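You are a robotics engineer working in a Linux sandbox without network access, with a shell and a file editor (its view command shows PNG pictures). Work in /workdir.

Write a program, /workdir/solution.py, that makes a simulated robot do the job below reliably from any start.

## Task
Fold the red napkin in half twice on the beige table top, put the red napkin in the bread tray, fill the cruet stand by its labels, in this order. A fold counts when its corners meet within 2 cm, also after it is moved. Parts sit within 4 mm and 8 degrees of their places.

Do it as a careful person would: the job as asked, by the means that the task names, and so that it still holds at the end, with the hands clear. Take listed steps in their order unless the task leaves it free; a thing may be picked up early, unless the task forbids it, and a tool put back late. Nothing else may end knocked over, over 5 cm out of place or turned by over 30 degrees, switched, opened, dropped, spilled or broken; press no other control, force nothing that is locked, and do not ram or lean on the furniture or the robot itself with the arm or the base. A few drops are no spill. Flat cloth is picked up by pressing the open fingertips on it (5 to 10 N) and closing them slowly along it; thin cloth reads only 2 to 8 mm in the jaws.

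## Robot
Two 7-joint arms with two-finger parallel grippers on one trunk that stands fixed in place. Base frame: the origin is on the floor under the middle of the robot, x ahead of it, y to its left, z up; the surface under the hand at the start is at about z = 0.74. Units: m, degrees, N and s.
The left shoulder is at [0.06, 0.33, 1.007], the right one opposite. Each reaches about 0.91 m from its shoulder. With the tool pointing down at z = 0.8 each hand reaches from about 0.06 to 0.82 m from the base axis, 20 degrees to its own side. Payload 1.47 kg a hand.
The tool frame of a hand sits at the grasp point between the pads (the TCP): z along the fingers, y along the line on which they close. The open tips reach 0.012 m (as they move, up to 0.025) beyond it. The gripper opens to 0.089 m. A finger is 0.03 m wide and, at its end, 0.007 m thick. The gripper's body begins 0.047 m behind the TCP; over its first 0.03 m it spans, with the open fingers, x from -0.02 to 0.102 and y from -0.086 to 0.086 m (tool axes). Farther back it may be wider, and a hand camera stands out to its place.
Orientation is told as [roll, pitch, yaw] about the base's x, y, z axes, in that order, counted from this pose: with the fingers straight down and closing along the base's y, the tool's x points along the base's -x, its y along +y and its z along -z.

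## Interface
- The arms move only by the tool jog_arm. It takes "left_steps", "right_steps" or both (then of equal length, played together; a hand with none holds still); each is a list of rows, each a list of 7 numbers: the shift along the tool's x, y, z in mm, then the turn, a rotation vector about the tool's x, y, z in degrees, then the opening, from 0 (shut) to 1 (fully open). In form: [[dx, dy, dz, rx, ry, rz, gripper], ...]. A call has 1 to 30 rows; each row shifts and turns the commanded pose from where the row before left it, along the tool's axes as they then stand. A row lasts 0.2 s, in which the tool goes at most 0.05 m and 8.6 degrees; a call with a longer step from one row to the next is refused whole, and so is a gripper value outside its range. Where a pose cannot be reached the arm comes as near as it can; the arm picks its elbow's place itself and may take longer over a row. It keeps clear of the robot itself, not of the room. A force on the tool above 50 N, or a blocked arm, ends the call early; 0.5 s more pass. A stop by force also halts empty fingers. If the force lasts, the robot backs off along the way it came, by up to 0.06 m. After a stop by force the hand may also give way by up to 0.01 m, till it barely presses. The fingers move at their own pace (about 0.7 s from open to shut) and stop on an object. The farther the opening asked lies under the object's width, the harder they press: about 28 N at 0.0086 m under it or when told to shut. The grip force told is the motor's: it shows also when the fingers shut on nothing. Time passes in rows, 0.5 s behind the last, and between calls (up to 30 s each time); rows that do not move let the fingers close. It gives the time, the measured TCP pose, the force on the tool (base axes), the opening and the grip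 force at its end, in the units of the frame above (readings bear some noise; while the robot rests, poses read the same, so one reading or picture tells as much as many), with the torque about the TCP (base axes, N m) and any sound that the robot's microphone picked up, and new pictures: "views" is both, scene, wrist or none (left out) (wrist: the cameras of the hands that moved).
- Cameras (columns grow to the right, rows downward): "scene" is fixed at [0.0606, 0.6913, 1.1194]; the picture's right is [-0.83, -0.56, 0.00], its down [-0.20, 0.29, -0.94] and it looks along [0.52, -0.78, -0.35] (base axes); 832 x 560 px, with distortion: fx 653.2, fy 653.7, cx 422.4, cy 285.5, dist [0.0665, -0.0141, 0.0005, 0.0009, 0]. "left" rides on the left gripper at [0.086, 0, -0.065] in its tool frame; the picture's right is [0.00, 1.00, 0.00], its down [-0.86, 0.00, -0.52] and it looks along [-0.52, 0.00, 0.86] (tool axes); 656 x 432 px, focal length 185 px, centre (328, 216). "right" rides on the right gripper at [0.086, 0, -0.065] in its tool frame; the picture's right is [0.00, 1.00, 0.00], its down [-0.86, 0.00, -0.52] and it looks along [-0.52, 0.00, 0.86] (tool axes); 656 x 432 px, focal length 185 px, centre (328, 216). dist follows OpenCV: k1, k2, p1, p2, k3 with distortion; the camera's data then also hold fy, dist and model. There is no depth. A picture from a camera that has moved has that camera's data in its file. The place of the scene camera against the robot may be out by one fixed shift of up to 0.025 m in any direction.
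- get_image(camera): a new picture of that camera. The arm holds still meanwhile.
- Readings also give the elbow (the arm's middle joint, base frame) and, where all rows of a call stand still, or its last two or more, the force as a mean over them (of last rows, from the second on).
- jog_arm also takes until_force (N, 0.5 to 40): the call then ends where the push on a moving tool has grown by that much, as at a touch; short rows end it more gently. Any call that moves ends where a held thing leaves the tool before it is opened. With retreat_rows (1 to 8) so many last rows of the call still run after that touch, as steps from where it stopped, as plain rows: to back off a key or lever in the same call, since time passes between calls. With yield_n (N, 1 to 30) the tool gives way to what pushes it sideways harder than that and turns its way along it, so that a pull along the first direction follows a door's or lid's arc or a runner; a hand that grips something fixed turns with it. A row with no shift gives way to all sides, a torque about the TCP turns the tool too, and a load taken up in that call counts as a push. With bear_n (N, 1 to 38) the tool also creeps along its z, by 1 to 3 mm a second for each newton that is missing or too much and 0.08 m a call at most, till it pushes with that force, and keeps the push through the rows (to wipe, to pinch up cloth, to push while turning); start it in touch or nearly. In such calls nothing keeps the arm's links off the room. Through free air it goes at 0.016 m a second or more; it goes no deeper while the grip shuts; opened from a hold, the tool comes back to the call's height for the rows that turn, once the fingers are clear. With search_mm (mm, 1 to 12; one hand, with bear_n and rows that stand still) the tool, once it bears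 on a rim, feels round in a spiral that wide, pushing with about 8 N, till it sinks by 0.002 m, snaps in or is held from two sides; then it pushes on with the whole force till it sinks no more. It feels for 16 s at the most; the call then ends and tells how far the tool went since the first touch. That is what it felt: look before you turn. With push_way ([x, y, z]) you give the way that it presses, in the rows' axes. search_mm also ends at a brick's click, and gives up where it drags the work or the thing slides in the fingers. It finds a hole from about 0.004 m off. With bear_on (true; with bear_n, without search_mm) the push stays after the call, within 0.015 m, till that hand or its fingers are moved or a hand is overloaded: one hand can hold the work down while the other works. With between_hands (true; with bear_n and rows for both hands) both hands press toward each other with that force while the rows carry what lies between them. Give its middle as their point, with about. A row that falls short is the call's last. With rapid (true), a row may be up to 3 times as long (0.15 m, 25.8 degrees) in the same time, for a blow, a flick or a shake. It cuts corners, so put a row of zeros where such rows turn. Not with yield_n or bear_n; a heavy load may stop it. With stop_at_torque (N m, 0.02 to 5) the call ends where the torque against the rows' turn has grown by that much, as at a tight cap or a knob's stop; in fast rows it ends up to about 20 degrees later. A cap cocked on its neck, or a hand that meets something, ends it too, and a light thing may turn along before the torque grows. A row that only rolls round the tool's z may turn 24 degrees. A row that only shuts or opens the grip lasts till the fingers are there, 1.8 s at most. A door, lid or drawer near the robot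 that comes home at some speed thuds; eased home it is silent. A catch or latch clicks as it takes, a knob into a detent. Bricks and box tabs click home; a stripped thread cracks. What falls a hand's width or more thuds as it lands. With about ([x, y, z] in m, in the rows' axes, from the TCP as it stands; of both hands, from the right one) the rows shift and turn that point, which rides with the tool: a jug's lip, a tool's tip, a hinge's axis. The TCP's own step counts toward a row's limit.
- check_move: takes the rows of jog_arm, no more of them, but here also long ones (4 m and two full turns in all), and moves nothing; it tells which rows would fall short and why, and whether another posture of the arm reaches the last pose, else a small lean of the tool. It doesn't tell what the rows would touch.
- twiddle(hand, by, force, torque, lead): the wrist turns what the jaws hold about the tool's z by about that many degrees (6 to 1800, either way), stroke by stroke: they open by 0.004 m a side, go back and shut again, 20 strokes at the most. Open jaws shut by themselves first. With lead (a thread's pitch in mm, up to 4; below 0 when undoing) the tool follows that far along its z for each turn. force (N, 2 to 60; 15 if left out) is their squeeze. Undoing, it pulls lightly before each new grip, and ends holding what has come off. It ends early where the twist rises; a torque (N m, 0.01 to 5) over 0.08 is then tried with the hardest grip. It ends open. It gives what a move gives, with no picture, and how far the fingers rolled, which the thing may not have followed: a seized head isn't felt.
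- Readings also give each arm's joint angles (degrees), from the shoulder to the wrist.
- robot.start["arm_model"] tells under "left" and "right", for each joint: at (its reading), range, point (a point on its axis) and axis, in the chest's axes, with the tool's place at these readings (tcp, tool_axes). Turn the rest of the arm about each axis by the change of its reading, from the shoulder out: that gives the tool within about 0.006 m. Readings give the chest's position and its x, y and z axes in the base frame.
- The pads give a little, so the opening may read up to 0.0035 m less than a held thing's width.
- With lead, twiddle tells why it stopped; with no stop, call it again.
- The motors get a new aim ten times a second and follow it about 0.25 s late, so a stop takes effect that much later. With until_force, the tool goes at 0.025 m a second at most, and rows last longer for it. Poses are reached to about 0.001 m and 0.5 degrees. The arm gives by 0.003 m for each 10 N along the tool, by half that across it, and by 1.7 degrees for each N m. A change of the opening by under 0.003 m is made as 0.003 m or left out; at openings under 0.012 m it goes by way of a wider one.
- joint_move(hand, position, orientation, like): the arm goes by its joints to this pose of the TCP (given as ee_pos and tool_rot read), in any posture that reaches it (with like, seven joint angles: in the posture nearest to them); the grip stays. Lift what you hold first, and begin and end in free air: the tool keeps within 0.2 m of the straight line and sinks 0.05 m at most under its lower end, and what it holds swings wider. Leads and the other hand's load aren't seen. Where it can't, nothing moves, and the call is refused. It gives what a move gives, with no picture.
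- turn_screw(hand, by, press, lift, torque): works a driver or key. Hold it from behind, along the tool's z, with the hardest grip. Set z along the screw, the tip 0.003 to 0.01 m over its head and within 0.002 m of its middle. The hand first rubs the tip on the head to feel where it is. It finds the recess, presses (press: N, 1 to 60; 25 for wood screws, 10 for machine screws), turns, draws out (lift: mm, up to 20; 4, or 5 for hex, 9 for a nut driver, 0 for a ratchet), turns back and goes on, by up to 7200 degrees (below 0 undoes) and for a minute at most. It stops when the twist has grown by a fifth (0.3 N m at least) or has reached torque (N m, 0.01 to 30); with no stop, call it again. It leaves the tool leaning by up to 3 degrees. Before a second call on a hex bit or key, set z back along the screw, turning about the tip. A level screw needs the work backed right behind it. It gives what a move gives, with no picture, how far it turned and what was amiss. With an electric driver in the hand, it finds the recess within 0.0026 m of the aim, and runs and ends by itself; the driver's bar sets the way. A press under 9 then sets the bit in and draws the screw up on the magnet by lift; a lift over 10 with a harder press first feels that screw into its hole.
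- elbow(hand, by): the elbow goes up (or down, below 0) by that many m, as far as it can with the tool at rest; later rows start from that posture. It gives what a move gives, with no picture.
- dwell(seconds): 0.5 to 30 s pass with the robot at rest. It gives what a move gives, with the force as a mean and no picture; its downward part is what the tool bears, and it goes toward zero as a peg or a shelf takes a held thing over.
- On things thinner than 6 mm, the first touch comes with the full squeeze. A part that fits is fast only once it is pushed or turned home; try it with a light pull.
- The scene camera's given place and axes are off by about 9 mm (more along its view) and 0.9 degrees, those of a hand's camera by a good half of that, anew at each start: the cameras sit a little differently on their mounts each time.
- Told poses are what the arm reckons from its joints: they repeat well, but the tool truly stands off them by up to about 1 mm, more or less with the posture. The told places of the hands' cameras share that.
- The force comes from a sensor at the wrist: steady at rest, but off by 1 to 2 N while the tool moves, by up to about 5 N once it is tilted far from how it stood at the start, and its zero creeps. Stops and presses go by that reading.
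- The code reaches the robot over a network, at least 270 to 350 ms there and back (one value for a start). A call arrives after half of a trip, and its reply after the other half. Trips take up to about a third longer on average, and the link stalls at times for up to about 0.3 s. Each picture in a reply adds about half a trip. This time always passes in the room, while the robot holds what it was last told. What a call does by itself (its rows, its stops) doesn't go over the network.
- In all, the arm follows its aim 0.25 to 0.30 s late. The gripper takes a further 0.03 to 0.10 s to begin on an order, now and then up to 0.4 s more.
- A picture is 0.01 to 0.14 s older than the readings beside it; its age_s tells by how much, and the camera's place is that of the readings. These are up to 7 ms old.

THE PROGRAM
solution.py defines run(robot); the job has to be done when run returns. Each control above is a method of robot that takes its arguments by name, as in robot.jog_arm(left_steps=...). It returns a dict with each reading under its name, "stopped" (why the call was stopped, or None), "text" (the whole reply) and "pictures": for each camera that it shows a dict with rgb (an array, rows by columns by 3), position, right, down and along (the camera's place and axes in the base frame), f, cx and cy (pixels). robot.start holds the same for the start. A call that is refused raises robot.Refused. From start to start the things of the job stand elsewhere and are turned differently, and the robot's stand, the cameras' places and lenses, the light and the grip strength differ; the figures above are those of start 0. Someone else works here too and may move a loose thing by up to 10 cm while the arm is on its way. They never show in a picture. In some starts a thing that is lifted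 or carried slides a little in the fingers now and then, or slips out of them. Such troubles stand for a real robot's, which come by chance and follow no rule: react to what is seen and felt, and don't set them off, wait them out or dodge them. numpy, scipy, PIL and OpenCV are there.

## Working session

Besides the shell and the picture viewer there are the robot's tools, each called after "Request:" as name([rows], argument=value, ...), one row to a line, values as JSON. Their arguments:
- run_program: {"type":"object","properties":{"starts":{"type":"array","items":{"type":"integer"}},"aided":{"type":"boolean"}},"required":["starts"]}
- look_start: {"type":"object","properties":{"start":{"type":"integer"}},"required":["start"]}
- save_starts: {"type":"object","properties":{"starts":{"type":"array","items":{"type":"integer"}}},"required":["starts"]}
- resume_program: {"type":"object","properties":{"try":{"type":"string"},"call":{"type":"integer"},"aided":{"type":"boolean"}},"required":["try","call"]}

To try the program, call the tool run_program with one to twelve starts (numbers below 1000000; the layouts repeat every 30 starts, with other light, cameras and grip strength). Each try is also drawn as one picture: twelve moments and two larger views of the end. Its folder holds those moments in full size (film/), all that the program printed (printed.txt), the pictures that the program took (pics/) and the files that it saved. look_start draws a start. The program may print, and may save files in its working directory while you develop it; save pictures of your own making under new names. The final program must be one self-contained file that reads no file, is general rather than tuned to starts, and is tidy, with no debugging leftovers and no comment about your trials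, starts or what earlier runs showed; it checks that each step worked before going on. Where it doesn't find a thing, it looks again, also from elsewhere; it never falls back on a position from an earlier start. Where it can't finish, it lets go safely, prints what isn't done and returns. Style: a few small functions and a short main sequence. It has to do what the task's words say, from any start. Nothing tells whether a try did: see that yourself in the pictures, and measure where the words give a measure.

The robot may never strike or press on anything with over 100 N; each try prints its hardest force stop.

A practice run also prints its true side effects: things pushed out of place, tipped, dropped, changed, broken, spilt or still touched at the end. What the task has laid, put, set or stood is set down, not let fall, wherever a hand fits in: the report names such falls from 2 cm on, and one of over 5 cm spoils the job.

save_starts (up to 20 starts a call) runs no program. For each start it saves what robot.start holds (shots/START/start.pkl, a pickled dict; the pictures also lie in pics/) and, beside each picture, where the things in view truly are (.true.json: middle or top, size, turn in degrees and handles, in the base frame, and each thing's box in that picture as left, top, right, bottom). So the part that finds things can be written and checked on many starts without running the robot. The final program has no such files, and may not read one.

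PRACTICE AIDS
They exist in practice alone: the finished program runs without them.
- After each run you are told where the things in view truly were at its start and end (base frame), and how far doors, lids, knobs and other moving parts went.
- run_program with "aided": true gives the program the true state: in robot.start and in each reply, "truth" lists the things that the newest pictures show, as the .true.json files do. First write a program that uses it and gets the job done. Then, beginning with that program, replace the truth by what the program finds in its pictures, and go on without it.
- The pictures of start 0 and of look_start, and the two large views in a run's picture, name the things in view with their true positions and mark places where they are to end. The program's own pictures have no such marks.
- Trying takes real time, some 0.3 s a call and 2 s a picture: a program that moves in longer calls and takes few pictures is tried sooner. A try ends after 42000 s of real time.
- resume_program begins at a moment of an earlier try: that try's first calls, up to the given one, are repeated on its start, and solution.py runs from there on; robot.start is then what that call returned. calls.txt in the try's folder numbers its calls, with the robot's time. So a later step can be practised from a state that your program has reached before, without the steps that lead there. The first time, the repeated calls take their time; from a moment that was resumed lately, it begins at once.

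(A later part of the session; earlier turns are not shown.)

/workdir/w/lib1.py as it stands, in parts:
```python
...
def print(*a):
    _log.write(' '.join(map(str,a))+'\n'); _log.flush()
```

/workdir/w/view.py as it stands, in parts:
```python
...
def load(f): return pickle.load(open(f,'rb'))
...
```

```bash
cd /workdir; cat src/f_cloth.py
```

```text
# ---------------------------------------------------------------- handling cloth
# A hold is (offset, spin, lean): a hand's place, spin and lean along the line that the hands share.

PINCH_WIDTH, PINCH_Z, BLUNT = 0.04, 0.767, 0.008
STILL, LEFT_SHOULDER, CHANCE = vec(0, 0), vec(0.06, 0.33), np.random.default_rng(0)


def hold_poses(rig, holds, place, z, line, roll=0):
    """The hands' poses for these holds; with roll, the fingers lean towards the right of the line."""
    along, across = heading(line), heading(line - 90)
    return {hand: rig.arms[hand].in_reach(vec(place + offset * along, z, line + spin, lean * along + roll * across))
            for hand, (offset, spin, lean) in holds.items()}


def widened(holds, by):
    return {hand: (offset + by / 2 * np.sign(offset), spin, lean) for hand, (offset, spin, lean) in holds.items()}


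def hand_spin(arm, at, axis, turn, goal):
    """A spin along this axis that leaves the wrist room to turn on by turn on its way to goal."""
    outward = bearing(np.array([at, goal]) - arm.shoulder[:2])
    spins = wrap(axis + vec(0, 180), outward[0])
    strain = np.maximum(np.abs(spins - outward[0]), np.abs(spins + turn - outward[1]))
    return spins[(np.maximum(strain, 160) - arm.sign * np.sin(np.radians(spins + turn))).argmin()]


def room_to_pinch(scene, pose, stroke=STILL):
    """Whether both fingertips would rest on the table there, not too near the robot and clear of all else."""
    on_table = abs(tool_axes(pose)[2, 1]) < 0.08 and pose[0] > scene.table[0] - 0.36 and pose[1] < scene.table[1] + 0.345
    places = pose[:3] + np.array([vec(STILL, -0.005), vec(stroke, -0.005)])
    if not on_table or pose[0] < 0.24 or norm(places[:, :2] - LEFT_SHOULDER).min() < 0.243:
        return False
    return room_for(*hand_balls(places, tool_axes(pose), PINCH_WIDTH), scene.obstacles()).min() > 0.003


def arms_apart(rig, poses):
    """Whether the hands have room side by side, and their forearms too with the elbows a little out."""
    (left, radii), (right, _) = (arm.balls(arm.inverse(poses[hand][None], 0)[0], PINCH_WIDTH) for hand, arm in rig.arms.items())
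    radii = np.minimum(radii, 0.047)
    return (norm(left[0, :, None] - right[0]) - radii[:, None] - radii).min() > 0.02


def can_pinch(rig, scene, poses):
    return all(room_to_pinch(scene, pose) for pose in poses.values()) and arms_apart(rig, poses)


def touch_down(rig, poses, opening):
    """Bring the fingertips from above to just over the table; rises again if something is in the way."""
    stopped = rig.move({hand: [dict(to=pose + (0, 0, 0.08, 0, 0, 0), opening=opening), dict(to=pose, rows=3)]
                        for hand, pose in poses.items()}, step=0.048)
    if stopped:
        rig.move({hand: dict(by=(0, 0, 0.06)) for hand in poses})
    return not stopped


def pinch(rig, poses, outward=STILL, force=7, width=PINCH_WIDTH):
    """Pinch up the cloth at each hand's pose and lift it a little; lets go again unless all hands hold some.

    At an edge that faces outward the inner finger stands still, so that the rest of the cloth stays put.
    """
    if not touch_down(rig, poses, width):
        return False
    for _ in range(3):
        if (gap := max(map(rig.width, poses))) > 0.015:
            rig.opening.update(dict.fromkeys(poses, gap))
            shut = dict(opening=0, by=vec(outward * (0.003 - gap / 2), 0), rows=gap / (0.004 if outward.any() else 0.007))
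            rig.move({hand: [dict(rows=5), shut] for hand in poses}, bear_n=force)
    rig.move({hand: dict(by=(0, 0, 0.02)) for hand in poses})
    peek(rig, 'pinched')
    if holds_cloth(rig, poses):
        return True
    rig.move({hand: dict(z=pose[2] + 0.004) for hand, pose in poses.items()})
    let_go(rig, poses, outward, width + 0.005)
    return False


def holds_cloth(rig, hands):
    return all(0.0006 < rig.width(hand) < 0.02 for hand in hands)


def let_go(rig, hands, way=None, opening=PINCH_WIDTH):
    """Open the fingers and rise. Given a way, one finger holds the cloth down and the other strokes it flat that way."""
    if way is None:
        rig.move({hand: dict(opening=opening, rows=3) for hand in hands})
    else:
        stroke = dict(opening=opening, by=vec(way * (opening / 2 - 0.002), -1.3 * opening ** 2), rows=opening / 0.006)
        rig.move({hand: [dict(rows=5), stroke] for hand in hands}, bear_n=7)
    rig.rise(hands, PINCH_Z + 0.072)


def sweep_up(rig, pose, outward, depth, rise, least):
    """Grip all layers at an edge with the left hand; lets go again unless its jaws then read at least least.

    The inner finger stands at the pose, this deep inside the edge; the outer one, lower by rise, sweeps in over the table.
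    """
    start, gaps = vec(0.7 * depth * outward, 0, 0, 0, 0), np.linspace(depth + 0.005, 0, 14)
    pose, slopes = rig.arms["left"].in_reach(pose + start) - start, np.minimum(rise / (gaps + 0.007), 0.2)
    shifts = np.c_[np.outer(FINGERTIP * slopes + gaps / 2, outward), (gaps / 2 + 0.007) * slopes - 1.3 * gaps ** 2,
                   0 * gaps, -np.outer(np.degrees(slopes), outward)]
    if not touch_down(rig, {"left": pose + shifts[0] + (0, 0, 0.004, 0, 0, 0)}, gaps[0]):
        return False
    steps = [dict(by=step[:3], lean=pose[4:] + shift[4:], opening=gap)
             for step, shift, gap in zip(np.diff(shifts, axis=0), shifts[1:], gaps[1:])]
    rig.move({"left": [dict(rows=6), *steps, dict(rows=2)]}, bear_n=10)
    rig.move({"left": dict(opening=0)})
    peek(rig, 'swept', 'left')
    if least < rig.width("left") < 0.02:
        return True
    let_go(rig, ["left"], outward, depth)
    return False


def draw_taut(rig, holds, line, longest):
    """Part the hands until the hanging cloth is taut between them; returns the holds for that width."""
    def span():
        return norm(rig.pose("left")[:2] - rig.pose("right")[:2])

    rig.move({"right": dict(by=vec((span() - longest) * heading(line), 0))}, until_force=2.5, step=0.002)
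    log('  taut', round(2 * holds["left"][0], 4), round(span(), 4), round(longest, 4))
    return widened(holds, span() - 0.003 - 2 * holds["left"][0])


def carry(rig, holds, stops, roll=0):
    """Take the held cloth through (place, height, line, rows) stops."""
    poses = [(hold_poses(rig, holds, place, z, line, roll), rows) for place, z, line, rows in stops]
    return rig.move({hand: [dict(to=pose[hand], rows=rows) for pose, rows in poses] for hand in holds}, step=0.048)


def hoist(rig, holds, lines, place, z):
    """Lift the held cloth clear and bring it to hang over a place, turning it from one line to the other."""
    here = np.mean([rig.pose(hand)[:2] for hand in holds], 0)
    return carry(rig, holds, [(here + share * (place - here), z - 0.1 * (1 - share) * (z > 1), np.interp(share, (0, 1), lines), 3)
                              for share in (0.1, 0.6, 1, 1)])


def lay(rig, holds, lines, end, side, length):
    """Lift cloth that will hang by this length and lay it down as far as end.

    The hands move to the right of their line, or with side -1 to its left. If they are held up, the left goes on alone.
    """
    way, touch, line = side * heading(lines[1] - 90), TABLE_Z + 0.002 + length, lines[1]
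    start, low = end - (length - 0.01) * way, PINCH_Z + 0.002
    landing = [(start + 0.02 * way, touch - 0.012, line, 3), (end - 0.015 * way, low + 0.016, line, length / 0.026),
               (end, low, line, 2)]
    if (hoist(rig, holds, lines, start - 0.03 * way, touch + 0.03) or carry(rig, holds, landing)) and rig.pose("left")[2] > 0.82:
        log('HELD UP')
        rig.move({"right": [dict(opening=PINCH_WIDTH, rows=3), dict(by=(0, -0.12, 0.03))]}, step=0.02)
        middle = (start + end) / 2 + (0, 0.06)
        down = rig.arms["left"].in_reach(vec(middle, low + 0.01, rig.pose("left")[3], 0, 0))
        rig.move({"left": [dict(to=middle, z=1.1), dict(to=down)]})
    peek(rig, 'laid')


# ---------------------------------------------------------------- spreading the napkin

def hem_spots(napkin, first, last, way, depth=0.021):
    """Choices of (place, outward) for pinching near both ends of a straight stretch of outline, and the way inward."""
    along = unit(napkin.at(last) - napkin.at(first))
    inward = depth * way * left_of(along)
    return [[(napkin.at(end + side * way * slide) + inward, -side * along) for slide in (7, 14, 21, 28)]
            for end, side in ((first, 1), (last, -1))], inward


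def lifting_pairs(napkin, free_side, turn):
    """Pairs of places that may be neighbouring corners, as (merit, choices, inward or None).

    What hung lowest, towards free_side, is the surest; with turn, the right edge comes first.
    """
    angles, free = napkin.angles(12), free_side * (napkin.outline - napkin.outline.mean(0))[:, 0]
    for pair in map(list, itertools.combinations(napkin.tips(), 2)):
        tips = napkin.outline[pair]
        outward = [unit(napkin.at(tip) - (napkin.at(tip - 12) + napkin.at(tip + 12)) / 2) for tip in pair]
        merit = (np.interp(norm(tips[0] - tips[1]), (0, SIDE, 0.34, 0.5), (0, 0.48, 0.48, 0)) + 2 * free[pair].max()
                 - 0.0015 * np.maximum(angles[pair] - 90, 0).sum())
        yield (merit - (napkin.area > 0.7),
               [[(tip - depth * out, out) for depth in (0.019, 0.03, 0.045)] for tip, out in zip(tips, outward)], None)
    for tip, way in itertools.product(napkin.tips(), (-1, 1) if free_side else ()):
        count = napkin.straight_run(tip, way)
        pair = [tip, min((tip + way * np.arange(max(count - 20, 0), count + 1)) % len(angles), key=lambda i: angles[i])]
        length, blunt = norm(napkin.at(pair[0]) - napkin.at(pair[1])), np.minimum(np.abs(angles[pair] - 90), 60)
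        if length > 0.17:
            yield (0.3 + 1.5 * length + np.sort(free[pair]) @ (0.3, 2) - blunt @ (0.002, 0.001), *hem_spots(napkin, *pair, way))
    if napkin.area > (0.74 if list(napkin.square())[1].max() < 0.015 else 0.85):
        ends, flaws = norm(napkin.corners()[:, None] - napkin.outline).argmin(1), napkin.flaws()
        for side, liking in enumerate((0.03 if turn else -0.007, 0.008 * free_side, -0.1, -0.008 * free_side)):
            yield 2 + liking - flaws[side], *hem_spots(napkin, *ends[[side, side - 3]], 1)


def plan_pinches(rig, scene, choices):
    """Poses for both hands at the first free choices, the line between them, and the holds along it."""
    spots = [next(((at, out) for at, out in end if room_to_pinch(scene, vec(at, PINCH_Z, bearing(out), 0, 0))), None)
             for end in choices]
    if None in spots:
        return None
    spots.sort(key=lambda spot: -spot[0] @ (0.2, 1))
    across = spots[0][0] - spots[1][0]
    line, poses, holds = wrap(bearing(across), 90), {}, {}
    for (hand, arm), (at, out) in zip(rig.arms.items(), spots):
        turn, offset = wrap(90 * arm.sign - bearing(out), 90 - line), arm.sign * (norm(across) / 2 + 0.003)
        spin = hand_spin(arm, at, bearing(out), turn, scene.spread + (-0.15, offset))
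        poses[hand], holds[hand] = arm.in_reach(vec(at, PINCH_Z, spin, 0, 0)), (offset, spin + turn - 90, 0)
    if can_pinch(rig, scene, poses) and arms_apart(rig, hold_poses(rig, holds, scene.spread, 1, 90)):
        return poses, line, holds
    return None


def lay_out(rig, scene, holds, line, free_side):
    """Lay the napkin, held by a hem, flat with its free edge far from the robot (1) or near it (-1)."""
    lay(rig, holds, (line, 90), scene.spread - (0.124 * free_side, 0), -free_side, SIDE - 0.02)
    let_go(rig, holds, vec(-free_side, 0))
    return free_side


def shake_out(rig, scene, poses, line, holds, inward, face):
    """Lift the napkin by two places and lay it out, with face -1 the other side up; returns the side of its free edge."""
    log('pair', inward is not None, False, poses['left'].round(2), poses['right'].round(2))
    if not pinch(rig, poses, STILL if inward is None else -unit(inward)):
        return None
    if inward is not None:
        return lay_out(rig, scene, holds, line, face * np.sign(heading(line - 90) @ inward))
    middle = scene.spread
    carry(rig, widened(holds, 0.04), [(middle + (0, 0.04), 1.0, 90, 1)])
    rig.move({"right": dict(to=vec(middle[0], rig.pose("left")[1] - 0.37))}, until_force=2.5)
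    span = min(rig.pose("left")[1] - rig.pose("right")[1] - 0.01, 0.3)
    lay(rig, widened(holds, span - 2 * holds["left"][0]), (90, 90), middle - (0.11, 0), -1, 0.25)
    let_go(rig, holds)
    return 1


def draw_out(rig, scene, pose, length=0.24):
    """Lift the napkin with the left hand alone, to hang by about this length, and lay it in the open."""
    rig.rest("right")
    if pinch(rig, {"left": pose}):
        lay(rig, {"left": (0, pose[3] - 90, 0)}, (90, 90), scene.spread + (-0.07, 0.03), -1, length)
        let_go(rig, ["left"])
    gather(rig, scene.spread)
    return 1


def fetch(rig, scene, napkin):
    """Draw out a napkin that two hands cannot get at."""
    log('pair F F')
    spots = napkin.outline[::5] + 0.025 * left_of(unit(np.roll(napkin.outline, -3, 0) - np.roll(napkin.outline, 3, 0)))[::5]
    for spot, spin in itertools.product(sorted(spots, key=lambda spot: norm(spot - scene.spread + (0.1, -0.1))), (0, 45, -45, 90)):
        if room_to_pinch(scene, vec(spot, PINCH_Z, spin, 0, 0)):
            if room_to_pinch(scene, pose := rig.arms["left"].in_reach(vec(spot, PINCH_Z, spin, 0, 0))):
                return draw_out(rig, scene, pose)
    raise Failed("the napkin cannot be reached")


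def shake_open(rig, scene, napkin, ways):
    """Lift the folded napkin by the corner at its open sides, which face these ways, so that it falls open."""
    pose = rig.arms["left"].in_reach(vec(napkin.corner(ways.sum(0)) - 0.03 * ways.sum(0), PINCH_Z + 0.006, 0, 0, 0))
    if room_to_pinch(scene, pose):
        draw_out(rig, scene, pose, 0.33)


def take_out(rig, scene, towards=STILL):
    """Lift the napkin out of the tray by its top layer, as far towards a corner as there is room, so that it falls open."""
    rig.rest("right")
    rig.travel("left", vec(scene.tray[:2] + (0, 0.03), 0.95, scene.tray[2], 0, 0))
    rig.move({"left": dict(opening=OPEN)})
    spots = scene.tray[:2] + grid(*[np.linspace(-0.045, 0.045, 7)] * 2) @ heading(scene.tray[2] + vec(0, 90))
    view = rig.look("left")
    red = view.sample(redness(view), at_height(spots[:, None] + 0.02 * heading(vec(0, 90, 180, 270)), TABLE_Z + 0.01)) > 0.25
    if red.any():
        spot = spots[(red.sum(1) + spots @ towards - 0.3 * norm(spots - scene.tray[:2])).argmax()]
        draw_out(rig, scene, rig.arms["left"].in_reach(vec(spot, PINCH_Z + 0.012, scene.tray[2], 0, 0)), 0.33)
    gather(rig, scene.spread)


def recover(rig, scene):
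    """See the napkin on the table; if it is not there, look in the tray and take it out."""
    for _ in range(4):
        napkin = look_at_napkin(rig, scene.spread)
        if napkin and (distance_to(at_height(napkin.outline, TABLE_Z), [tray_box(scene.tray)]) > 0).mean() > 0.3:
            return napkin
        take_out(rig, scene)
< truncated lines 281-360 >
...ght = sorted(ends, key=lambda end: -end @ (0.2, 1))
    line, holds = wrap(bearing(left - right), 90), {}
    for (hand, arm), lean in zip(rig.arms.items(), leans or (0, 0)):
        holds[hand] = (arm.sign * (norm(left - right) / 2 - inset), 90 * arm.sign - 90 if leans else 0, lean)
    place = ends.mean(0) + depth * left_of(unit(ends[1] - ends[0]))
    return hold_poses(rig, holds, place, PINCH_Z, line), line, holds


def hem_holds(rig, ends):
    return edge_holds(rig, ends, 0.024, 0.014)


def edge_facing(napkin, way):
    """The ends of the napkin's edge that faces this way, anticlockwise, and the way that it truly faces."""
    ends = np.array([napkin.corner(way + side * left_of(way)) for side in (-1, 1)])
    return ends, -left_of(unit(ends[1] - ends[0]))


def free_corners(rig, place, way):
    """The two corners that lie ahead of the hands, each as its own hand sees it, and how much the blunter one lacks."""
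    found, missing = [], 0
    for hand in HANDS:
        if not (napkin := Napkin([rig.look(hand)], place)):
            return None, SIDE
        where = way + unit(rig.pose(hand)[:2] - place), (napkin.outline - place) @ way > 0.045
        found.append(napkin.corner(*where))
        missing = max(missing, napkin.square_corner(*where)[1])
    return np.array(found), missing


def line_up(rig, holds, place, line, side):
    """Lower the held edge by steps, following the edge under it as that shifts; returns the place and line it ends at.

    The fingers lean outward on the way down, so that the flap beyond them is not tucked under.
    """
    for height in (0.02, 0.01, 0.01, 0.01):
        carry(rig, holds, [(place, PINCH_Z + height, line, 5)], 18 * side)
        way = side * heading(line - 90)
        rig.robot.tag = f'laid{height}'
        left, right = (overhang(rig.look(hand), place + (offset - 0.015 * np.sign(offset)) * heading(line) + FLAP * way, way)
                       for hand, (offset, _, _) in holds.items())
        log('  overhang', round(left, 4), round(right, 4), place, round(line, 2)); nap('lineup')
        place, line = place + (left + right) / 2 * way, line - side * np.degrees((left - right) / (2 * holds["left"][0] + 0.03))
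        if height < 0.02 and max(left, right) < 0.009:
            break
    carry(rig, holds, [(place, PINCH_Z + 0.004, line, 3)])
    return place, line


def drape(rig, holds, line, way, edge):
    """Lift the napkin, held by a hem, and lay its lower half down, to end at this place and face this way.

    Returns the holds and the free corners; no corners if the cloth slips or they will not lie smooth and square.
    """
    hoist(rig, holds, (line, FOLD_LINE), edge + 0.025 * way, PINCH_Z + SIDE)
    if not holds_cloth(rig, holds):
        return holds, None
    holds = draw_taut(rig, holds, FOLD_LINE, 2.06 * holds["left"][0] + 0.006)
    carry(rig, holds, [(edge - back * way, PINCH_Z + height, FOLD_LINE, rows) for back, height, rows in DRAPING])
    rig.robot.tag = 'half'
    targets, missing = free_corners(rig, edge - 0.14 * way, way)
    if targets is None or not holds_cloth(rig, holds):
        return holds, None
    log('targets', 0, targets.round(3).tolist(), 'span', round(norm(targets[0] - targets[1]), 3), (targets - edge) @ way, 'missing', round(missing, 4)); nap('half')
    missing += max(0, 0.325 - norm(targets[0] - targets[1]))
    return holds, targets if max(missing / 0.02, np.ptp(targets @ way) / 0.04) < slack(rig) else None


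def close_fold(rig, holds, targets, side):
    """Set the held corners down on these free ones and stroke them flat; returns the way that the hems face."""
    line = np.clip(bearing(targets[0] - targets[1]), FOLD_LINE - 8, FOLD_LINE + 8)
    place = targets.mean(0) - (FLAP + 0.005) * side * heading(line - 90) - HEM_LEAD * heading(line)
    place, line = line_up(rig, holds, place, line, side)
    way = side * heading(line - 90)
    let_go(rig, holds, way)
    if touch_down(rig, hold_poses(rig, widened(holds, -0.022), place - 0.004 * way, PINCH_Z + 0.002, line), 0.004):
        let_go(rig, holds, way, 0.052)
    return way


def first_fold(rig, scene, ends):
    """Fold the flat napkin in half by the hem with these ends; returns the way that the hems then face, or None."""
    (poses, line, holds), outward = hem_holds(rig, ends), -left_of(unit(ends[1] - ends[0]))
    log('pair', True, False, poses['left'].round(2), poses['right'].round(2))
    if not pinch(rig, poses, outward):
        return None
    side = np.sign(heading(line - 90) @ outward)
    way = side * heading(FOLD_LINE - 90)
    holds, targets = drape(rig, holds, line, way, hem_place(scene.table, way))
    if targets is None:
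        log('F1 abort')
        lay_out(rig, scene, holds, FOLD_LINE, 1 if scene.table[0] > 0.585 else -1)
        return None
    return close_fold(rig, holds, targets, side)


def hem_gap(rig, poses, hem_way):
    """How far apart the corners lie after the first fold, at the worse end; from these poses each hand looks at one end."""
    rig.move({hand: dict(to=pose, by=vec(0.03 * hem_way, 0), opening=0.004) for hand, pose in poses.items()})
    middle, gaps = (rig.pose("left") + rig.pose("right"))[:2] / 2, []
    for hand in HANDS:
        rig.robot.tag = 'hems'
        view, ways = rig.look(hand), np.array([unit(rig.pose(hand)[:2] - middle), hem_way])
        if not (napkin := Napkin([view], middle)):
            return SIDE
        corners = open_corner(view, napkin, ways, TABLE_Z + 0.002, 0.5, 0.053)
        gaps.append(norm(corners[:, None] - corners).max())
        log('HEMGAP', hand, round(1000 * gaps[-1]), ((corners - corners[-1]) @ ways.T * 1000).round().tolist()); state('hem', ways)
    return max(gaps)


def middle_line(napkin, hem_way):
    """Both ends of the line that halves the doubled napkin; the end at the hem comes last."""
    hem_way = unit(edge_facing(napkin, hem_way)[1] - edge_facing(napkin, -hem_way)[1])
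    along, depths = heading(wrap(bearing(hem_way) + 90, 0, 180)), napkin.outline @ hem_way
    hem = napkin.outline[depths > depths.max() - 0.045] @ along
    return napkin.crossings(((hem.min() + hem.max()) / 2 + MIDDLE_LEAD) * along, hem_way)


def lopsided(view, middle, along, hem_way):
    """By how much the near half of a napkin held at its middle outreaches the far half, along the hem and across it."""
    offsets = grid(np.arange(-0.18, 0.18, 0.001), np.arange(0, 0.13, 0.001))
    points = at_height(middle + offsets @ [along, hem_way], TABLE_Z + 0.003)
    red = view.sample(cv2.erode(redness(view), np.ones((2, 2))), points) > 0.25
    near, far = offsets[np.where(red[:, None], offsets @ [[-0.5, 0.5], [1, 1]], -1).argmax(0)]
    return vec(-near[0] - far[0], near[1] - far[1])


def pinch_middle(rig, scene, hem_way, side):
    """Pinch up both layers of the doubled napkin, so that its halves are alike; returns the holds and their line.

    If the halves differ or the lower layer stays down, strokes the napkin flat again to this side and returns None.
    """
    hem_hand = HANDS[int(hem_way[1] < 0)]
    leans = (-13, 6) if hem_hand == "left" else (-3, 13)
    napkin = look_at_napkin(rig, scene.spread)
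    if not 0.43 < napkin.area < 0.58:
        return None
    ends = middle_line(napkin, hem_way)
    hem_way, poses = unit(ends[1] - ends[0]), edge_holds(rig, ends, 0, 0.019, leans)[0]
    rig.move({hand: [dict(to=pose, by=(0, 0, 0.08)), dict(by=(0, 0, -0.04))] for hand, pose in poses.items()})
    rig.robot.tag = 'hover'
    ends[1] += np.clip(overhang(rig.look(hem_hand), ends[1], hem_way), -0.008, 0.008) * hem_way
    poses, line, holds = edge_holds(rig, ends + np.outer((0, 0.006), hem_way), 0, 0.019, leans)
    log('MID', hem_hand, ends.round(4).tolist(), {h: p.round(4).tolist() for h, p in poses.items()}); state('pre', np.array([heading(line - 90), hem_way]))
    if not pinch(rig, poses, STILL, 10, MIDDLE_PINCH):
        return None
    rig.move({hand: dict(by=(0, 0, 0.025)) for hand in holds})
    rig.robot.tag = 'mid'
    view = rig.look(hem_hand)
    uneven = norm(lopsided(view, ends.mean(0), heading(line - 90), hem_way) - (MIDDLE_LEAD, 0.001))
    log('LOPSIDED', *(1000 * lopsided(view, ends.mean(0), heading(line - 90), hem_way)).round().astype(int), round(1000 * overhang(view, ends[1] - 0.01 * hem_way, hem_way))); state('mid')
    if uneven < 0.014 * slack(rig) and overhang(view, ends[1] - 0.01 * hem_way, hem_way) < -0.005:
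        return holds, line
    rig.move({hand: dict(z=pose[2] + 0.004) for hand, pose in poses.items()})
    let_go(rig, poses, side * heading(line - 90), MIDDLE_PINCH + 0.015)
    return None


def take_middle(rig, scene, hem_way):
    """Check the first fold and take hold of its middle, anew while its corners meet; returns holds and line, or None."""
    over_corners = {hand: rig.pose(hand) for hand in HANDS}
    for side in (1, -1, 1):
        if not corners_meet(rig, "Folded once", hem_gap(rig, over_corners, hem_way)):
            break
        if held := pinch_middle(rig, scene, hem_way, side):
            return held
        rig.move({hand: dict(to=pose) for hand, pose in lookouts(rig, scene.spread).items()})
    return None


def second_fold(rig, scene, holds, line):
    """Lift the doubled napkin, held along its middle, so that its halves hang together, and draw them out on the table.

    Returns the folded napkin's middle and the way that its open end faces.
    """
    lines = line, np.interp(scene.table[0], (0.56, 0.71), (115, 90))
    line, along, end = lines[1], heading(lines[1] - 90), scene.table + (max(-0.295, 0.33 - scene.table[0]), 0.13)
    hoist(rig, holds, lines, end + 0.255 * along, PINCH_Z + 0.175)
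    WAYS[0] = np.array([along, left_of(along) * np.sign(left_of(along) @ WAYS[0][1])])
    carry(rig, holds, [(end + ahead * along, PINCH_Z + height, line, rows) for ahead, height, rows in LANDING])
    let_go(rig, holds, -along, MIDDLE_PINCH)
    state('free')
    rig.rise(HANDS, 0.92)
    rig.rest("right")
    return end + 0.06 * along, along


def inspect(rig, scene, middle, ways, in_tray=False):
    """Look closely with the left hand at the folded napkin's open corner; returns it and how far apart its corners lie."""
    place, z = middle + (0.015, 0.1) @ ways, TABLE_Z + 0.003 + 0.004 * in_tray
    spin = wrap(bearing(ways[0]), bearing(place - LEFT_SHOULDER))
    poses = [rig.arms["left"].in_reach(vec(place, height, spin, 0, 0)) for height in (0.82, 0.85, 0.88)]
    pose = next((p for p in poses if room_for(*hand_balls(p[:3], tool_axes(p), OPEN), scene.obstacles()) > 0.008), poses[-1])
    rig.move({"left": [dict(to=poses[-1], opening=OPEN), dict(to=pose)]})
    rig.robot.tag = 'inspect'
    view = rig.look("left")
    rig.rise(["left"], 0.9)
    napkin = Napkin([view], middle, z)
    if not napkin.quartered():
        log('GAP', 320, napkin.area); state('seen', ways)
        return napkin, SIDE
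    ways = turned_by(ways, wrap(bearing(napkin.diagonals()[0]) + 45 - bearing(ways[0]), 0, 90))
    corners = open_corner(view, napkin, ways, z, 0.2, 0.034 if in_tray else 0.053)
    log('GAP', round(1000 * norm(corners[:, None] - corners).max()), ((corners - corners[-1]) @ ways.T * 1000).round().tolist(), round(napkin.area, 3)); state('seen', ways)
    return napkin, norm(corners[:, None] - corners).max()


# ---------------------------------------------------------------- moving the folded napkin

FOLD_DEPTH, ALONE = 0.052, {"left": (0, 0, 0)}
OVER_RIM = [(0.1, 0.08, 6), (0.18, 0.08, 6), (0.25, 0.04, 6), (0.29, 0.02, 4), (0.29, 0.01, 2)]  # ahead, height, rows


def slide(rig, start, end, turn):
    """Press on the napkin's middle, and slide and turn it on the table."""
    arm = rig.arms["left"]
    spin = bearing(start - arm.shoulder[:2]) + 45 - turn / 2
    if touch_down(rig, {"left": arm.in_reach(vec(start, PINCH_Z - 0.002, spin, 0, 0))}, 0.08):
        rig.move({"left": [dict(rows=5), dict(by=vec(end - start, 0), spin=spin + turn)]}, step=0.015, bear_n=6)
        rig.move({"left": dict(by=(0, 0, 0.07), rows=3)})


def grip_fold(rig, middle, way, rise, least):
    """Find the folded napkin anew, and grip all layers at the edge that faces this way; tells whether that worked."""
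    rig.travel("left", vec(middle + 0.05 * way, 0.98, 0, 0, 0))
    rig.move({"left": dict(opening=OPEN)})
    rig.robot.tag = 'slid'
    napkin = Napkin([rig.look("left")], middle)
    state('slid')
    if not napkin.quartered():
        return False
    ends, outward = edge_facing(napkin, way)
    place = napkin.crossings(ends.mean(0), outward)[1] - FOLD_DEPTH * outward
    pose = rig.arms["left"].in_reach(vec(place, TABLE_Z + FINGERTIP, bearing(outward) + 90, 0, 0))
    return sweep_up(rig, pose, outward, FOLD_DEPTH, rise, least)


def draw_into_tray(rig, scene, napkin, ways):
    """Slide the folded napkin up to the tray, grip its second fold and draw it over the rim.

    Returns the ways that its open sides then face, or None if it could not be gripped.
    """
    way, corners = heading(scene.tray[2] - 90), napkin.corners()
    start = scene.tray[:2] - 0.25 * way
    facing = max(left_of(unit(corners - np.roll(corners, -1, 0))), key=lambda out: -out @ ways[0])
    slide(rig, corners.mean(0), start, wrap(bearing(way) - bearing(facing)))
    if not any(grip_fold(rig, start, way, *grip) for grip in ((0.003, 0.004), (0.0015, 0.004), (0.0015, 0.0006))):
        return None
    state('tgrip')
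    carry(rig, ALONE, [(start + ahead * way, PINCH_Z + height, bearing(way) + 90, rows) for ahead, height, rows in OVER_RIM])
    state('laid')
    let_go(rig, ALONE, way)
    return turned_by(ways, bearing(-way) - bearing(ways[0]))


def look_at_tray(rig, scene):
    """Find the tray anew, from before it and if need be from above it."""
    for ahead in (0.16, 0.03):
        rig.travel("left", vec(scene.tray[:2] + (0, ahead), 0.98, 0, 0, 0))
        rig.move({"left": dict(opening=OPEN)})
        rig.robot.tag = 'tray'
        tray, fit = find_tray([rig.look("left")], scene.tray, (0.12, 0.12, 27))
        log('tray', scene.tray, tray, round(fit, 2), TRUTH.get('bread tray', {}).get('centre'))
        if fit > 0.5:
            scene.tray = tray
            return
    raise Failed("the bread tray is not in sight")


def lies_in(tray, napkin):
    return bool(napkin) and np.abs((napkin.outline - tray[:2]) @ heading(tray[2] + vec(0, 90)).T).max() < 0.12


def put_in_tray(rig, scene, napkin, ways):
    """Draw the folded napkin over the tray's rim; returns how far apart its corners then lie.

    If they do not meet, or it does not lie within the tray, takes it out again and returns None.
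    """
    look_at_tray(rig, scene)
    if (ways := draw_into_tray(rig, scene, napkin, ways)) is None:
        return None
    napkin, gap = inspect(rig, scene, scene.tray[:2], ways, in_tray=True)
    if corners_meet(rig, "In the tray", gap) and lies_in(scene.tray, napkin):
        log('DONE x', round(1000 * gap), rig.reading['time'])
        return gap
    take_out(rig, scene, ways.sum(0))
    return None
```

```bash
cd /workdir; sed -n 275,365p src/f_cloth.py; cat src/g_main.py
```

```text
    """See the napkin on the table; if it is not there, look in the tray and take it out."""
    for _ in range(4):
        napkin = look_at_napkin(rig, scene.spread)
        if napkin and (distance_to(at_height(napkin.outline, TABLE_Z), [tray_box(scene.tray)]) > 0).mean() > 0.3:
            return napkin
        take_out(rig, scene)
    raise Failed("the napkin is not to be seen on the table")


def smooth(rig, scene, napkin):
    """Stroke crumpled corners flat, outwards; tells whether there were any."""
    (square, lacking), stroked = napkin.square(), False
    for corner, missing in zip(square, lacking):
        out = unit(corner - square.mean(0))
        hand, start = HANDS[int(out[1] < 0)], corner - max(0.06, 2 * missing + 0.02) * out
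        arm = rig.arms[hand]
        pose = arm.in_reach(vec(start, PINCH_Z, wrap(bearing(out) + 90, bearing(start - arm.shoulder[:2]), 180), 0, 0))
        if BLUNT < missing < 0.04 and room_to_pinch(scene, pose, 0.055 * out):
            log('SMOOTH', hand, round(missing, 3), pose.round(2))
            if touch_down(rig, {hand: pose}, 0.004):
                let_go(rig, [hand], out, 0.075)
            rig.move({hand: dict(to=lookouts(rig, scene.spread)[hand], opening=OPEN)})
            stroked = True
    return stroked


def sound_hem(rig, scene, napkin):
    """The ends of a hem that is fit for the first fold, or None."""
    for side in (3, 1, 0) if napkin.area > 0.9 else ():
        ends = napkin.corners()[[side, side - 3]]
        if napkin.flaws()[side] < 0.012 * slack(rig) and can_pinch(rig, scene, hem_holds(rig, ends)[0]):
            return ends
    return None


def spread(rig, scene, facing, setbacks):
    """Work the napkin open until it lies flat; returns the ends of a hem to fold it by.

    If it is doubled, facing is the way that its hems face. After a setback in the first fold its corners
    are smoothed, and after every second one it is laid out anew.
    """
    free_side, best, flawed, misses, fresh = 0, 0, 0, 0, setbacks % 2 or not setbacks
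    while impatience(rig) < 1.1:
        released = np.array([rig.pose(hand)[:2] for hand in HANDS])
        napkin = recover(rig, scene)
        if napkin.area > 0.85 and (setbacks or flawed and sound_hem(rig, scene, napkin) is None) and smooth(rig, scene, napkin):
            napkin = recover(rig, scene)
        if fresh and (ends := sound_hem(rig, scene, napkin)) is not None:
            return ends
        stuck, best = napkin.area < min(best + 0.03, 0.8), max(best, napkin.area)
        flawed += napkin.area > 0.85

        def liking(pair):
            again = all(norm(released - choices[0][0]).min() < 0.045 for choices in pair[1])
            return pair[0] + 0.08 * stuck * CHANCE.normal() - 0.3 * (again and napkin.area < 0.8)

        pairs = sorted(lifting_pairs(napkin, free_side, flawed % 3 == 0), key=liking, reverse=True)
        if facing is not None:
            ends = [(napkin.outline @ (facing + side * left_of(facing))).argmax() for side in (-1, 1)]
            pairs, facing = [(0, *hem_spots(napkin, *ends, 1, 0.04))] + pairs, None
        plan = next(((*plan, inward) for _, choices, inward in pairs if (plan := plan_pinches(rig, scene, choices))), None)
        face = -1 if napkin.area > 0.9 and flawed % 4 == 3 else 1
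        side = shake_out(rig, scene, *plan, face) if plan and misses < 2 else fetch(rig, scene, napkin)
        free_side, misses, fresh = (side, 0, True) if side else (free_side, misses + 1, fresh)
    raise Failed("the napkin could not be laid flat and folded in time")


# ---------------------------------------------------------------- folding the napkin

FOLD_LINE, FLAP, MIDDLE_PINCH = 25, 0.036, 0.048
HEM_LEAD, MIDDLE_LEAD = 0.004, 0.0045  # the layer that ends lowest comes out short, so each fold gives it a little more
DRAPING = [(-0.01, 0.289, 2), (0.06, 0.267, 3), (0.2, 0.141, 7), (0.195, 0.108, 2), (0.14, 0.085, 4)]
LANDING = [(0.24, 0.14, 3), (0.195, 0.122, 3), (0.1, 0.095, 6), (0.015, 0.022, 6), (0, 0.005, 2)]


def hem_place(table, way):
    """Where the middle of the hems is to lie, facing this way, for the doubled napkin to be on the table and in reach."""
    return table + ((-0.194, min(0.27, 0.343 - table[1])) if way[1] > 0 else (-0.139, np.clip(0.145 - table[1], 0.085, 0.12)))


def edge_holds(rig, ends, depth, inset, leans=None):
    """Poses, line and holds for the hands near both ends of an edge (given anticlockwise), this deep inside it.

    With leans the hands stand back to back, as they have to at a short edge.
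    """
    left, right = sorted(ends, key=lambda end: -end @ (0.2, 1))
    line, holds = wrap(bearing(left - right), 90), {}
    for (hand, arm), lean in zip(rig.arms.items(), leans or (0, 0)):
        holds[hand] = (arm.sign * (norm(left - right) / 2 - inset), 90 * arm.sign - 90 if leans else 0, lean)
    place = ends.mean(0) + depth * left_of(unit(ends[1] - ends[0]))
    return hold_poses(rig, holds, place, PINCH_Z, line), line, holds


# ---------------------------------------------------------------- the job

CORNER_GAP, PATIENCE = 0.0165, 8200


def impatience(rig):
    """The share of the time for folding, in seconds on the wall clock, that is used up."""
    return (time.monotonic() - rig.began) / PATIENCE


def slack(rig):
    """By what factor the checks on a fold are eased: a little as time goes on, and wholly once patience runs out."""
    return np.interp(impatience(rig), (0.4, 1, 1.001), (1, 1.12, 15))


def corners_meet(rig, stage, gap):
    print(f"{stage}: " + (f"the corners lie {100 * gap:.1f} cm apart." if gap < SIDE else "the napkin is out of shape."))
    return gap < CORNER_GAP * slack(rig)


def fold_twice(rig, scene):
    """Fold the napkin twice, starting anew when a fold fails; returns its middle and the ways that its open sides face."""
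    hem_way, setbacks = None, 0
    while True:
        hem_way = first_fold(rig, scene, spread(rig, scene, hem_way, setbacks))
        setbacks = setbacks + 1 if hem_way is None else 0
        if not setbacks and (held := take_middle(rig, scene, hem_way)):
            middle, along = second_fold(rig, scene, *held)
            return middle, np.array([along, left_of(along) * np.sign(left_of(along) @ hem_way)])


def fold_into_tray(rig):
    """Fold the napkin and lay it in the tray, anew until its corners meet in both places; returns their wider gap."""
    scene = make_room(rig, take_stock(rig))
    while True:
        gather(rig, scene.spread)
        middle, ways = fold_twice(rig, scene)
        napkin, gap = inspect(rig, scene, middle, ways)
        if corners_meet(rig, "Folded twice", gap):
            if (tray_gap := put_in_tray(rig, scene, napkin, ways)) is not None:
                rig.rise(["left"], 1.0)
                return max(gap, tray_gap)
        elif napkin:
            shake_open(rig, scene, napkin, ways)


def stand_clear(rig):
    """Set down whatever the hands hold, open them and raise them."""
    for hand in HANDS:
        if rig.opening[hand] == 0:
            rig.move({hand: dict(z=PINCH_Z + 0.005)}, until_force=3)
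            rig.move({hand: dict(opening=max(LOOSE, rig.width(hand)), rows=4)})
        rig.rise([hand], 1.0)


def persist(rig, step):
    """Carry out a step; if it fails and there is time, let go and begin it once more with a fresh look."""
    try:
        return step(rig)
    except (Failed, rig.robot.Refused) as reason:
        if impatience(rig) > 1:
            raise
        print(f"Beginning the step anew: {reason}.")
        stand_clear(rig)
        return step(rig)


def run(robot):
    rig, to_do = Rig(robot), ["fold the napkin and put it in the tray", "fill the cruet stand"]
    try:
        find_bearings(rig)
        gap = persist(rig, fold_into_tray)
        if gap > 0.02:
            print(f"Not done well: the napkin's corners seem to lie {100 * gap:.1f} cm apart.")
        to_do.pop(0)
        persist(rig, fill_stand)
    except (Failed, robot.Refused) as reason:
        print(f"Not done: {'; '.join(to_do)} ({reason}).")
    stand_clear(rig)
```

```bash
cd /workdir; ls runs | tail -15; for s in 1040 1044 1042 1038; do echo == $s; grep -n "In the tray" -B3 -A2 runs/045_start$s/printed.txt | head -30; done; ls runs/045_start1044 runs/045_start1044/pics | head -20; tail -5 runs/045_start1044/calls.txt
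```

```text
044_start997
044_start998
044_start999
045_start1034
045_start1035
045_start1036
045_start1037
045_start1038
045_start1039
045_start1040
045_start1041
045_start1042
045_start1043
045_start1044
045_start1045
== 1040
5-Folded once: the corners lie 1.0 cm apart.
6-Folded once: the corners lie 1.0 cm apart.
7-Folded twice: the corners lie 1.6 cm apart.
8:In the tray: the corners lie 1.2 cm apart.
9-Not done: fold the napkin and put it in the tray; fill the cruet stand (the napkin could not be laid flat and folded in time).
== 1044
15-Folded once: the corners lie 0.7 cm apart.
16-Folded once: the corners lie 1.2 cm apart.
17-Folded twice: the corners lie 1.7 cm apart.
18:In the tray: the corners lie 0.2 cm apart.
19-Not done: fold the napkin and put it in the tray; fill the cruet stand (the napkin could not be laid flat and folded in time).
== 1042
8-Folded once: the corners lie 1.4 cm apart.
9-Folded once: the corners lie 1.2 cm apart.
10-Folded twice: the corners lie 1.7 cm apart.
11:In the tray: the corners lie 2.1 cm apart.
12-Folded once: the corners lie 1.7 cm apart.
13-Folded twice: the corners lie 2.7 cm apart.
14:In the tray: the corners lie 0.3 cm apart.
15-Not done: fold the napkin and put it in the tray; fill the cruet stand (the napkin could not be laid flat and folded in time).
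== 1038
runs/045_start1044:
calls.txt
film
film.png
pics
printed.txt
solution.py

runs/045_start1044/pics:
000_left.json
000_left.png
000_right.json
000_right.png
000_scene.json
000_scene.png
003_left.json
003_left.png
004_left.json
004_left.png
007_right.json
1154 2814.9 s joint_move
1155 2816.0 s joint_move
1156 2817.1 s joint_move
1157 2818.6 s jog_arm
1158 2820.1 s jog_arm
```

```bash
cd /workdir; cat > w/t45.py <<'EOF'
import json,glob,sys,os,numpy as np
for s in (1040,1044,1042,1036,1039):
    fs=sorted(glob.glob(f'runs/045_start{s}/pics/*_left.json'), key=lambda f:int(os.path.basename(f).split('_')[0]))
    print(s,len(fs))
    for f in fs[-22:]:
        j=json.load(open(f))
        print('  ',os.path.basename(f),np.round(j['position'],3))
EOF
python3 w/t45.py | head -130; cat src/d_napkin.py
```

```text
1040 114
   880_left.json [0.583 0.272 0.846]
   883_left.json [0.584 0.267 0.837]
   887_left.json [0.581 0.269 0.837]
   890_left.json [0.578 0.272 0.837]
   899_left.json [0.61  0.206 0.9  ]
   902_left.json [0.384 0.352 1.094]
   916_left.json [0.611 0.205 0.9  ]
   919_left.json [0.383 0.352 1.094]
   935_left.json [0.518 0.104 0.885]
   939_left.json [ 0.424 -0.013  1.043]
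   946_left.json [0.448 0.025 1.044]
   954_left.json [ 0.449 -0.085  0.885]
   958_left.json [ 0.422 -0.153  1.014]
   971_left.json [0.382 0.352 1.094]
   980_left.json [0.384 0.352 1.093]
   990_left.json [0.382 0.35  1.094]
   1003_left.json [0.382 0.352 1.095]
   1015_left.json [0.383 0.352 1.093]
   1027_left.json [0.382 0.351 1.094]
   1038_left.json [0.384 0.35  1.095]
   1048_left.json [0.384 0.352 1.095]
   1055_left.json [0.383 0.352 1.095]
1044 159
   1081_left.json [0.461 0.323 0.852]
   1086_left.json [0.459 0.331 0.851]
   1093_left.json [0.51  0.311 1.094]
   1103_left.json [0.511 0.31  1.093]
   1115_left.json [0.51  0.311 1.094]
   1127_left.json [0.511 0.309 1.092]
   1137_left.json [0.51  0.312 1.093]
   1148_left.json [0.509 0.312 1.092]
   1156_left.json [0.783 0.196 0.916]
   1159_left.json [0.778 0.244 0.846]
   1162_left.json [0.772 0.261 0.836]
   1165_left.json [0.767 0.273 0.836]
   1168_left.json [0.762 0.285 0.837]
   1177_left.json [0.712 0.359 0.898]
   1180_left.json [0.51  0.31  1.094]
   1183_left.json [0.481 0.339 0.852]
   1188_left.json [0.479 0.342 0.849]
   1196_left.json [0.574 0.186 0.884]
   1200_left.json [ 0.566 -0.094  1.043]
   1206_left.json [ 0.574 -0.055  1.044]
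   1215_left.json [ 0.383 -0.149  0.884]
   1219_left.json [ 0.56  -0.218  1.021]
1042 132
   907_left.json [0.511 0.466 1.093]
   915_left.json [0.51  0.466 1.095]
   925_left.json [0.511 0.466 1.095]
   933_left.json [0.51  0.465 1.094]
   943_left.json [0.511 0.465 1.094]
   955_left.json [0.51  0.466 1.094]
   965_left.json [0.509 0.464 1.095]
   975_left.json [0.51  0.468 1.094]
   986_left.json [0.51  0.465 1.095]
   997_left.json [0.51  0.466 1.095]
   1008_left.json [0.511 0.466 1.094]
   1016_left.json [0.722 0.421 0.916]
   1019_left.json [0.728 0.374 0.848]
   1022_left.json [0.735 0.356 0.836]
   1031_left.json [0.759 0.278 0.897]
   1034_left.json [0.511 0.466 1.094]
   1051_left.json [0.574 0.141 0.885]
   1055_left.json [0.55  0.134 1.044]
   1061_left.json [0.546 0.174 1.045]
   1069_left.json [0.547 0.174 1.044]
   1077_left.json [0.562 0.076 0.885]
   1081_left.json [0.549 0.005 1.014]
1036 130
   997_left.json [0.585 0.295 0.846]
   1000_left.json [0.59  0.284 0.835]
   1003_left.json [0.594 0.277 0.835]
   1006_left.json [0.595 0.272 0.835]
   1015_left.json [0.634 0.196 0.898]
   1018_left.json [0.384 0.355 1.094]
   1034_left.json [0.518 0.106 0.883]
   1038_left.json [ 0.416 -0.016  1.043]
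   1045_left.json [0.412 0.024 1.043]
   1053_left.json [ 0.428 -0.074  0.884]
   1059_left.json [0.487 0.334 1.063]
   1062_left.json [0.487 0.205 1.062]
   1065_left.json [0.488 0.083 1.064]
   1069_left.json [0.588 0.07  0.982]
   1072_left.json [ 0.568 -0.282  0.954]
   1081_left.json [0.587 0.07  0.982]
   1084_left.json [ 0.544 -0.234  0.933]
   1093_left.json [0.588 0.07  0.982]
   1096_left.json [0.706 0.274 0.932]
   1144_left.json [0.487 0.334 1.063]
   1147_left.json [0.487 0.203 1.063]
   1150_left.json [0.488 0.085 1.062]
1039 136
   1005_left.json [0.433 0.31  1.094]
   1015_left.json [0.434 0.309 1.094]
   1025_left.json [0.433 0.308 1.095]
   1033_left.json [0.681 0.193 0.917]
   1036_left.json [0.692 0.209 0.846]
   1039_left.json [0.685 0.222 0.837]
   1048_left.json [0.641 0.287 0.899]
   1052_left.json [0.434 0.309 1.094]
   1055_left.json [0.418 0.285 0.853]
   1060_left.json [0.415 0.29  0.85 ]
   1068_left.json [0.455 0.227 0.884]
   1072_left.json [ 0.478 -0.058  1.044]
   1078_left.json [ 0.425 -0.026  1.045]
   1086_left.json [ 0.264 -0.145  0.884]
   1092_left.json [0.538 0.289 1.064]
   1095_left.json [0.537 0.161 1.065]
   1098_left.json [0.537 0.04  1.064]
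   1102_left.json [0.637 0.022 0.983]
   1105_left.json [ 0.597 -0.36   0.974]
   1178_left.json [0.537 0.29  1.065]
   1181_left.json [0.538 0.161 1.065]
   1185_left.json [0.537 0.04  1.063]


# ---------------------------------------------------------------- seeing the napkin

SIDE = 0.32


def spread_place(table):
    """Where the napkin is spread: on the table's near left quarter, and nearer its edge if the table is far off."""
    return table + (np.interp(table[0], (0.66, 0.71), (-0.175, -0.198)), 0.17)


def redness(view):
    return view.tones @ np.float32([1, -2, 1])


def cloth_box(views, table):
    """A list with the box round the napkin, if it is in sight."""
    if not (napkin := Napkin(views, table + (-0.15, 0.05))):
        return []
    centre, size, turn = cv2.minAreaRect(np.float32(napkin.outline))
    return [box(vec(centre, TABLE_Z), vec(size, 0.12) / 2, turn * UP)]


class Napkin:
    """The napkin's outline where all views agree on it, anticlockwise with a point every 2 mm; false if not in sight."""

    def __init__(self, views, middle, z=TABLE_Z + 0.002):
        cells = grid(*[np.arange(-0.3, 0.3, 0.001)] * 2) + middle
        points = np.c_[cells, np.full(len(cells), z)]
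        seen = np.array([view.sees(points) for view in views])
        red = np.array([view.sample(redness(view), points) for view in views]) > 0.25
        mask = ((red | ~seen).all(0) & seen.any(0)).reshape(600, 600).astype(np.uint8)
        mask = cv2.morphologyEx(mask, cv2.MORPH_OPEN, np.ones((3, 3)))
        contours = cv2.findContours(mask, cv2.RETR_EXTERNAL, cv2.CHAIN_APPROX_NONE)[0]
        contour = max(contours, key=cv2.contourArea, default=np.zeros((1, 1, 2), np.int32))
        self.area = cv2.contourArea(contour) * 1e-6 / SIDE ** 2
        line = gaussian_filter1d(cells[0] + 0.001 * contour[:, 0, ::-1], 1.5, axis=0, mode="wrap")
        run = np.r_[0, np.cumsum(norm(np.diff(line, axis=0)))]
        self.outline = np.stack([np.interp(np.arange(0, run[-1], 0.002), run, part) for part in line.T], 1)

    def __bool__(self):
        return self.area > 0.08

    def quartered(self):
        return 0.17 < self.area < 0.34

    def at(self, index):
        return self.outline[index % len(self.outline)]

    def angles(self, span):
        """The inner angle at every point of the outline, measured over span points each way."""
        ahead, back = (np.roll(self.outline, shift, 0) - self.outline for shift in (-span, span))
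        return (bearing(back) - bearing(ahead)) % 360

    def tips(self):
        angles = self.angles(12)
        return np.flatnonzero((angles == minimum_filter1d(angles, 31, mode="wrap")) & (angles < 135))

    def straight_run(self, tip, way):
        """For how many points the outline runs nearly straight on from a tip."""
        points = self.at(tip + way * np.arange(166)) - self.at(tip)
        bulge = np.tril(np.abs(left_of(unit(points)) @ points.T)).max(1)
        return int(np.argmax(np.r_[bulge > 0.004 + 0.03 * norm(points), True])) - 1

    def corner(self, way, among=True):
        """The outermost corner in a direction, where the two edges that lead to it cross."""
        index = np.where(among, self.outline @ way, -np.inf).argmax()
        lines = [(self.at(index + side * np.arange(4, 11)).mean(0), self.at(index + side * np.arange(11, 18)).mean(0))
                 for side in (-1, 1)]
        normals = np.array([left_of(unit(b - a)) for a, b in lines])
        crossing = np.linalg.lstsq(normals, [n @ a for n, (a, b) in zip(normals, lines)])[0]
        return crossing if norm(crossing - self.at(index)) < 0.008 else self.at(index)

    def square_corner(self, way, among=True):
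        """The apex of the right angle that fits best round the outermost tip in a direction, and its distance from the cloth."""
        near = self.at(np.where(among, self.outline @ way, -np.inf).argmax() + np.arange(-22, 23))
        axes = heading(bearing(way) + np.arange(-12, 13, 2)[:, None] + (-45, 45))
        depths = near @ axes.mT
        best = (depths.max(1, keepdims=True) - depths).min(2).mean(1).argmin()
        apex = depths[best].max(0) @ axes[best]
        return apex, norm(near - apex).min()

    def diagonals(self):
        """The directions of the four corners, anticlockwise from the near right one."""
        return heading(wrap(cv2.minAreaRect(np.float32(1000 * self.outline))[2], 0, 90) + vec(-135, -45, 45, 135))

    def corners(self):
        return np.array([self.corner(way) for way in self.diagonals()])

    def square(self):
        """Where the four corners belong, and how much of each is crumpled or tucked away."""
        return map(np.array, zip(*map(self.square_corner, self.diagonals())))

    def crossings(self, point, way):
        """Where a line through the napkin crosses its outline."""
        off, along = np.abs((self.outline - point) @ left_of(way)), (self.outline - self.outline.mean(0)) @ way
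        ends = self.outline[[np.where(side * along > 0, off, 1).argmin() for side in (-1, 1)]]
        return point + np.outer((ends - point) @ way, way)

    def flaws(self):
        """How much the right, far, left and near edges lack at their corners, in length, and in their neighbours' length."""
        apexes, missing = self.square()
        lengths = side_lengths(apexes)
        return (np.maximum(missing, np.roll(missing, -1)) + np.maximum(0.316 - lengths, 0)
                + np.maximum(0.311 - np.minimum(np.roll(lengths, 1), np.roll(lengths, -1)), 0))


def side_lengths(corners):
    return norm(np.roll(corners, -1, 0) - corners)


def overhang(view, point, way):
    """By how much the cloth on the table reaches beyond a point in this direction, within 2 cm."""
    offsets = grid(np.linspace(-0.015, 0.015, 7), np.linspace(-0.02, 0.02, 81))
    red = view.sample(redness(view), at_height(point + offsets @ [left_of(way), way], TABLE_Z + 0.002)) > 0.25
    return np.median(np.where(red, offsets[:, 1], -0.02).reshape(7, -1).max(1))


def top_edge(view, corner, along, inward, z, deepest):
    """How far inside a corner the top layer's edge runs, going by the innermost sharp line that ends no broad shadow."""
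    insets, run = np.arange(-0.006, 0.058, 0.0004), np.arange(0, 0.03, 0.0006)
    offsets = insets[:, None] + np.linspace(-0.2, 0.2, 11)[:, None, None] * run
    points = corner + (0.016 + run[:, None]) * along + offsets[..., None] * inward
    shade = view.sample(np.log(view.rgb[..., 0] + 20), at_height(points, z)).mean(-1)
    sharp = np.abs(gaussian_filter1d(shade, 1.6) - gaussian_filter1d(shade, 3.2)).max(0)
    lines = np.flatnonzero((sharp == maximum_filter1d(sharp, 11)) & (sharp > 0.01) & (insets < deepest))
    return max((insets[i] for i in lines if insets[i] < 0.017 or shade[:, i + 5:i + 15].mean() - shade[:, 17:i - 10].mean() < 0.3),
               default=0)


def open_corner(view, napkin, ways, z, slant, deepest):
    """The corners that show where the napkin's open sides, facing these ways, meet; the top layer's comes last.

    Those that stand out are sought at this slant to the sides, and the top layer's edges up to this deep inside them.
    """
    tips = napkin.outline[(napkin.outline @ (ways + slant * ways[::-1]).T).argmax(0)]
    outer = (tips @ ways.T).max(0) @ ways
    top = outer - sum(top_edge(view, outer, -along, -out, z, deepest) * out for out, along in (ways, ways[::-1]))
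    return np.vstack([tips, top])


def lookouts(rig, middle):
    return {hand: arm.in_reach(vec(middle + (0, 0.1 * arm.sign), 1.03, 90 * arm.sign, 0, 0)) for hand, arm in rig.arms.items()}


def gather(rig, middle):
    """Bring both hands, from wherever they are, over the napkin's place."""
    rig.travel_both(lookouts(rig, middle))


def look_at_napkin(rig, middle):
    """See the napkin from above with both hands; arms that are held up or whose elbows have wandered are set square again."""
    stopped = rig.move({hand: dict(to=pose, opening=OPEN) for hand, pose in lookouts(rig, middle).items()})
    if stopped or max(abs(rig.joints(hand)[2]) for hand in HANDS) > 35:
        log('  ELBOW', stopped, *(rig.joints(hand).round() for hand in HANDS))
        rig.move({hand: dict(z=max(rig.pose(hand)[2], 0.95), opening=OPEN) for hand in HANDS})
        gather(rig, middle)
    return Napkin([rig.look(hand) for hand in HANDS], middle)
```

```bash
cd /workdir; python3 - <<'EOF'
from PIL import Image
ims=[Image.open(f'runs/045_start{s}/pics/{n}_left.png') for s,n in [(1040,954),(1040,958),(1044,1215),(1044,1219),(1042,1077),(1042,1081)]]
W,H=ims[0].size
o=Image.new('RGB',(2*W,3*H))
for i,im in enumerate(ims): o.paste(im,((i%2)*W,(i//2)*H))
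o.save('w/t45.png')
EOF
```

```text
(no output)
```

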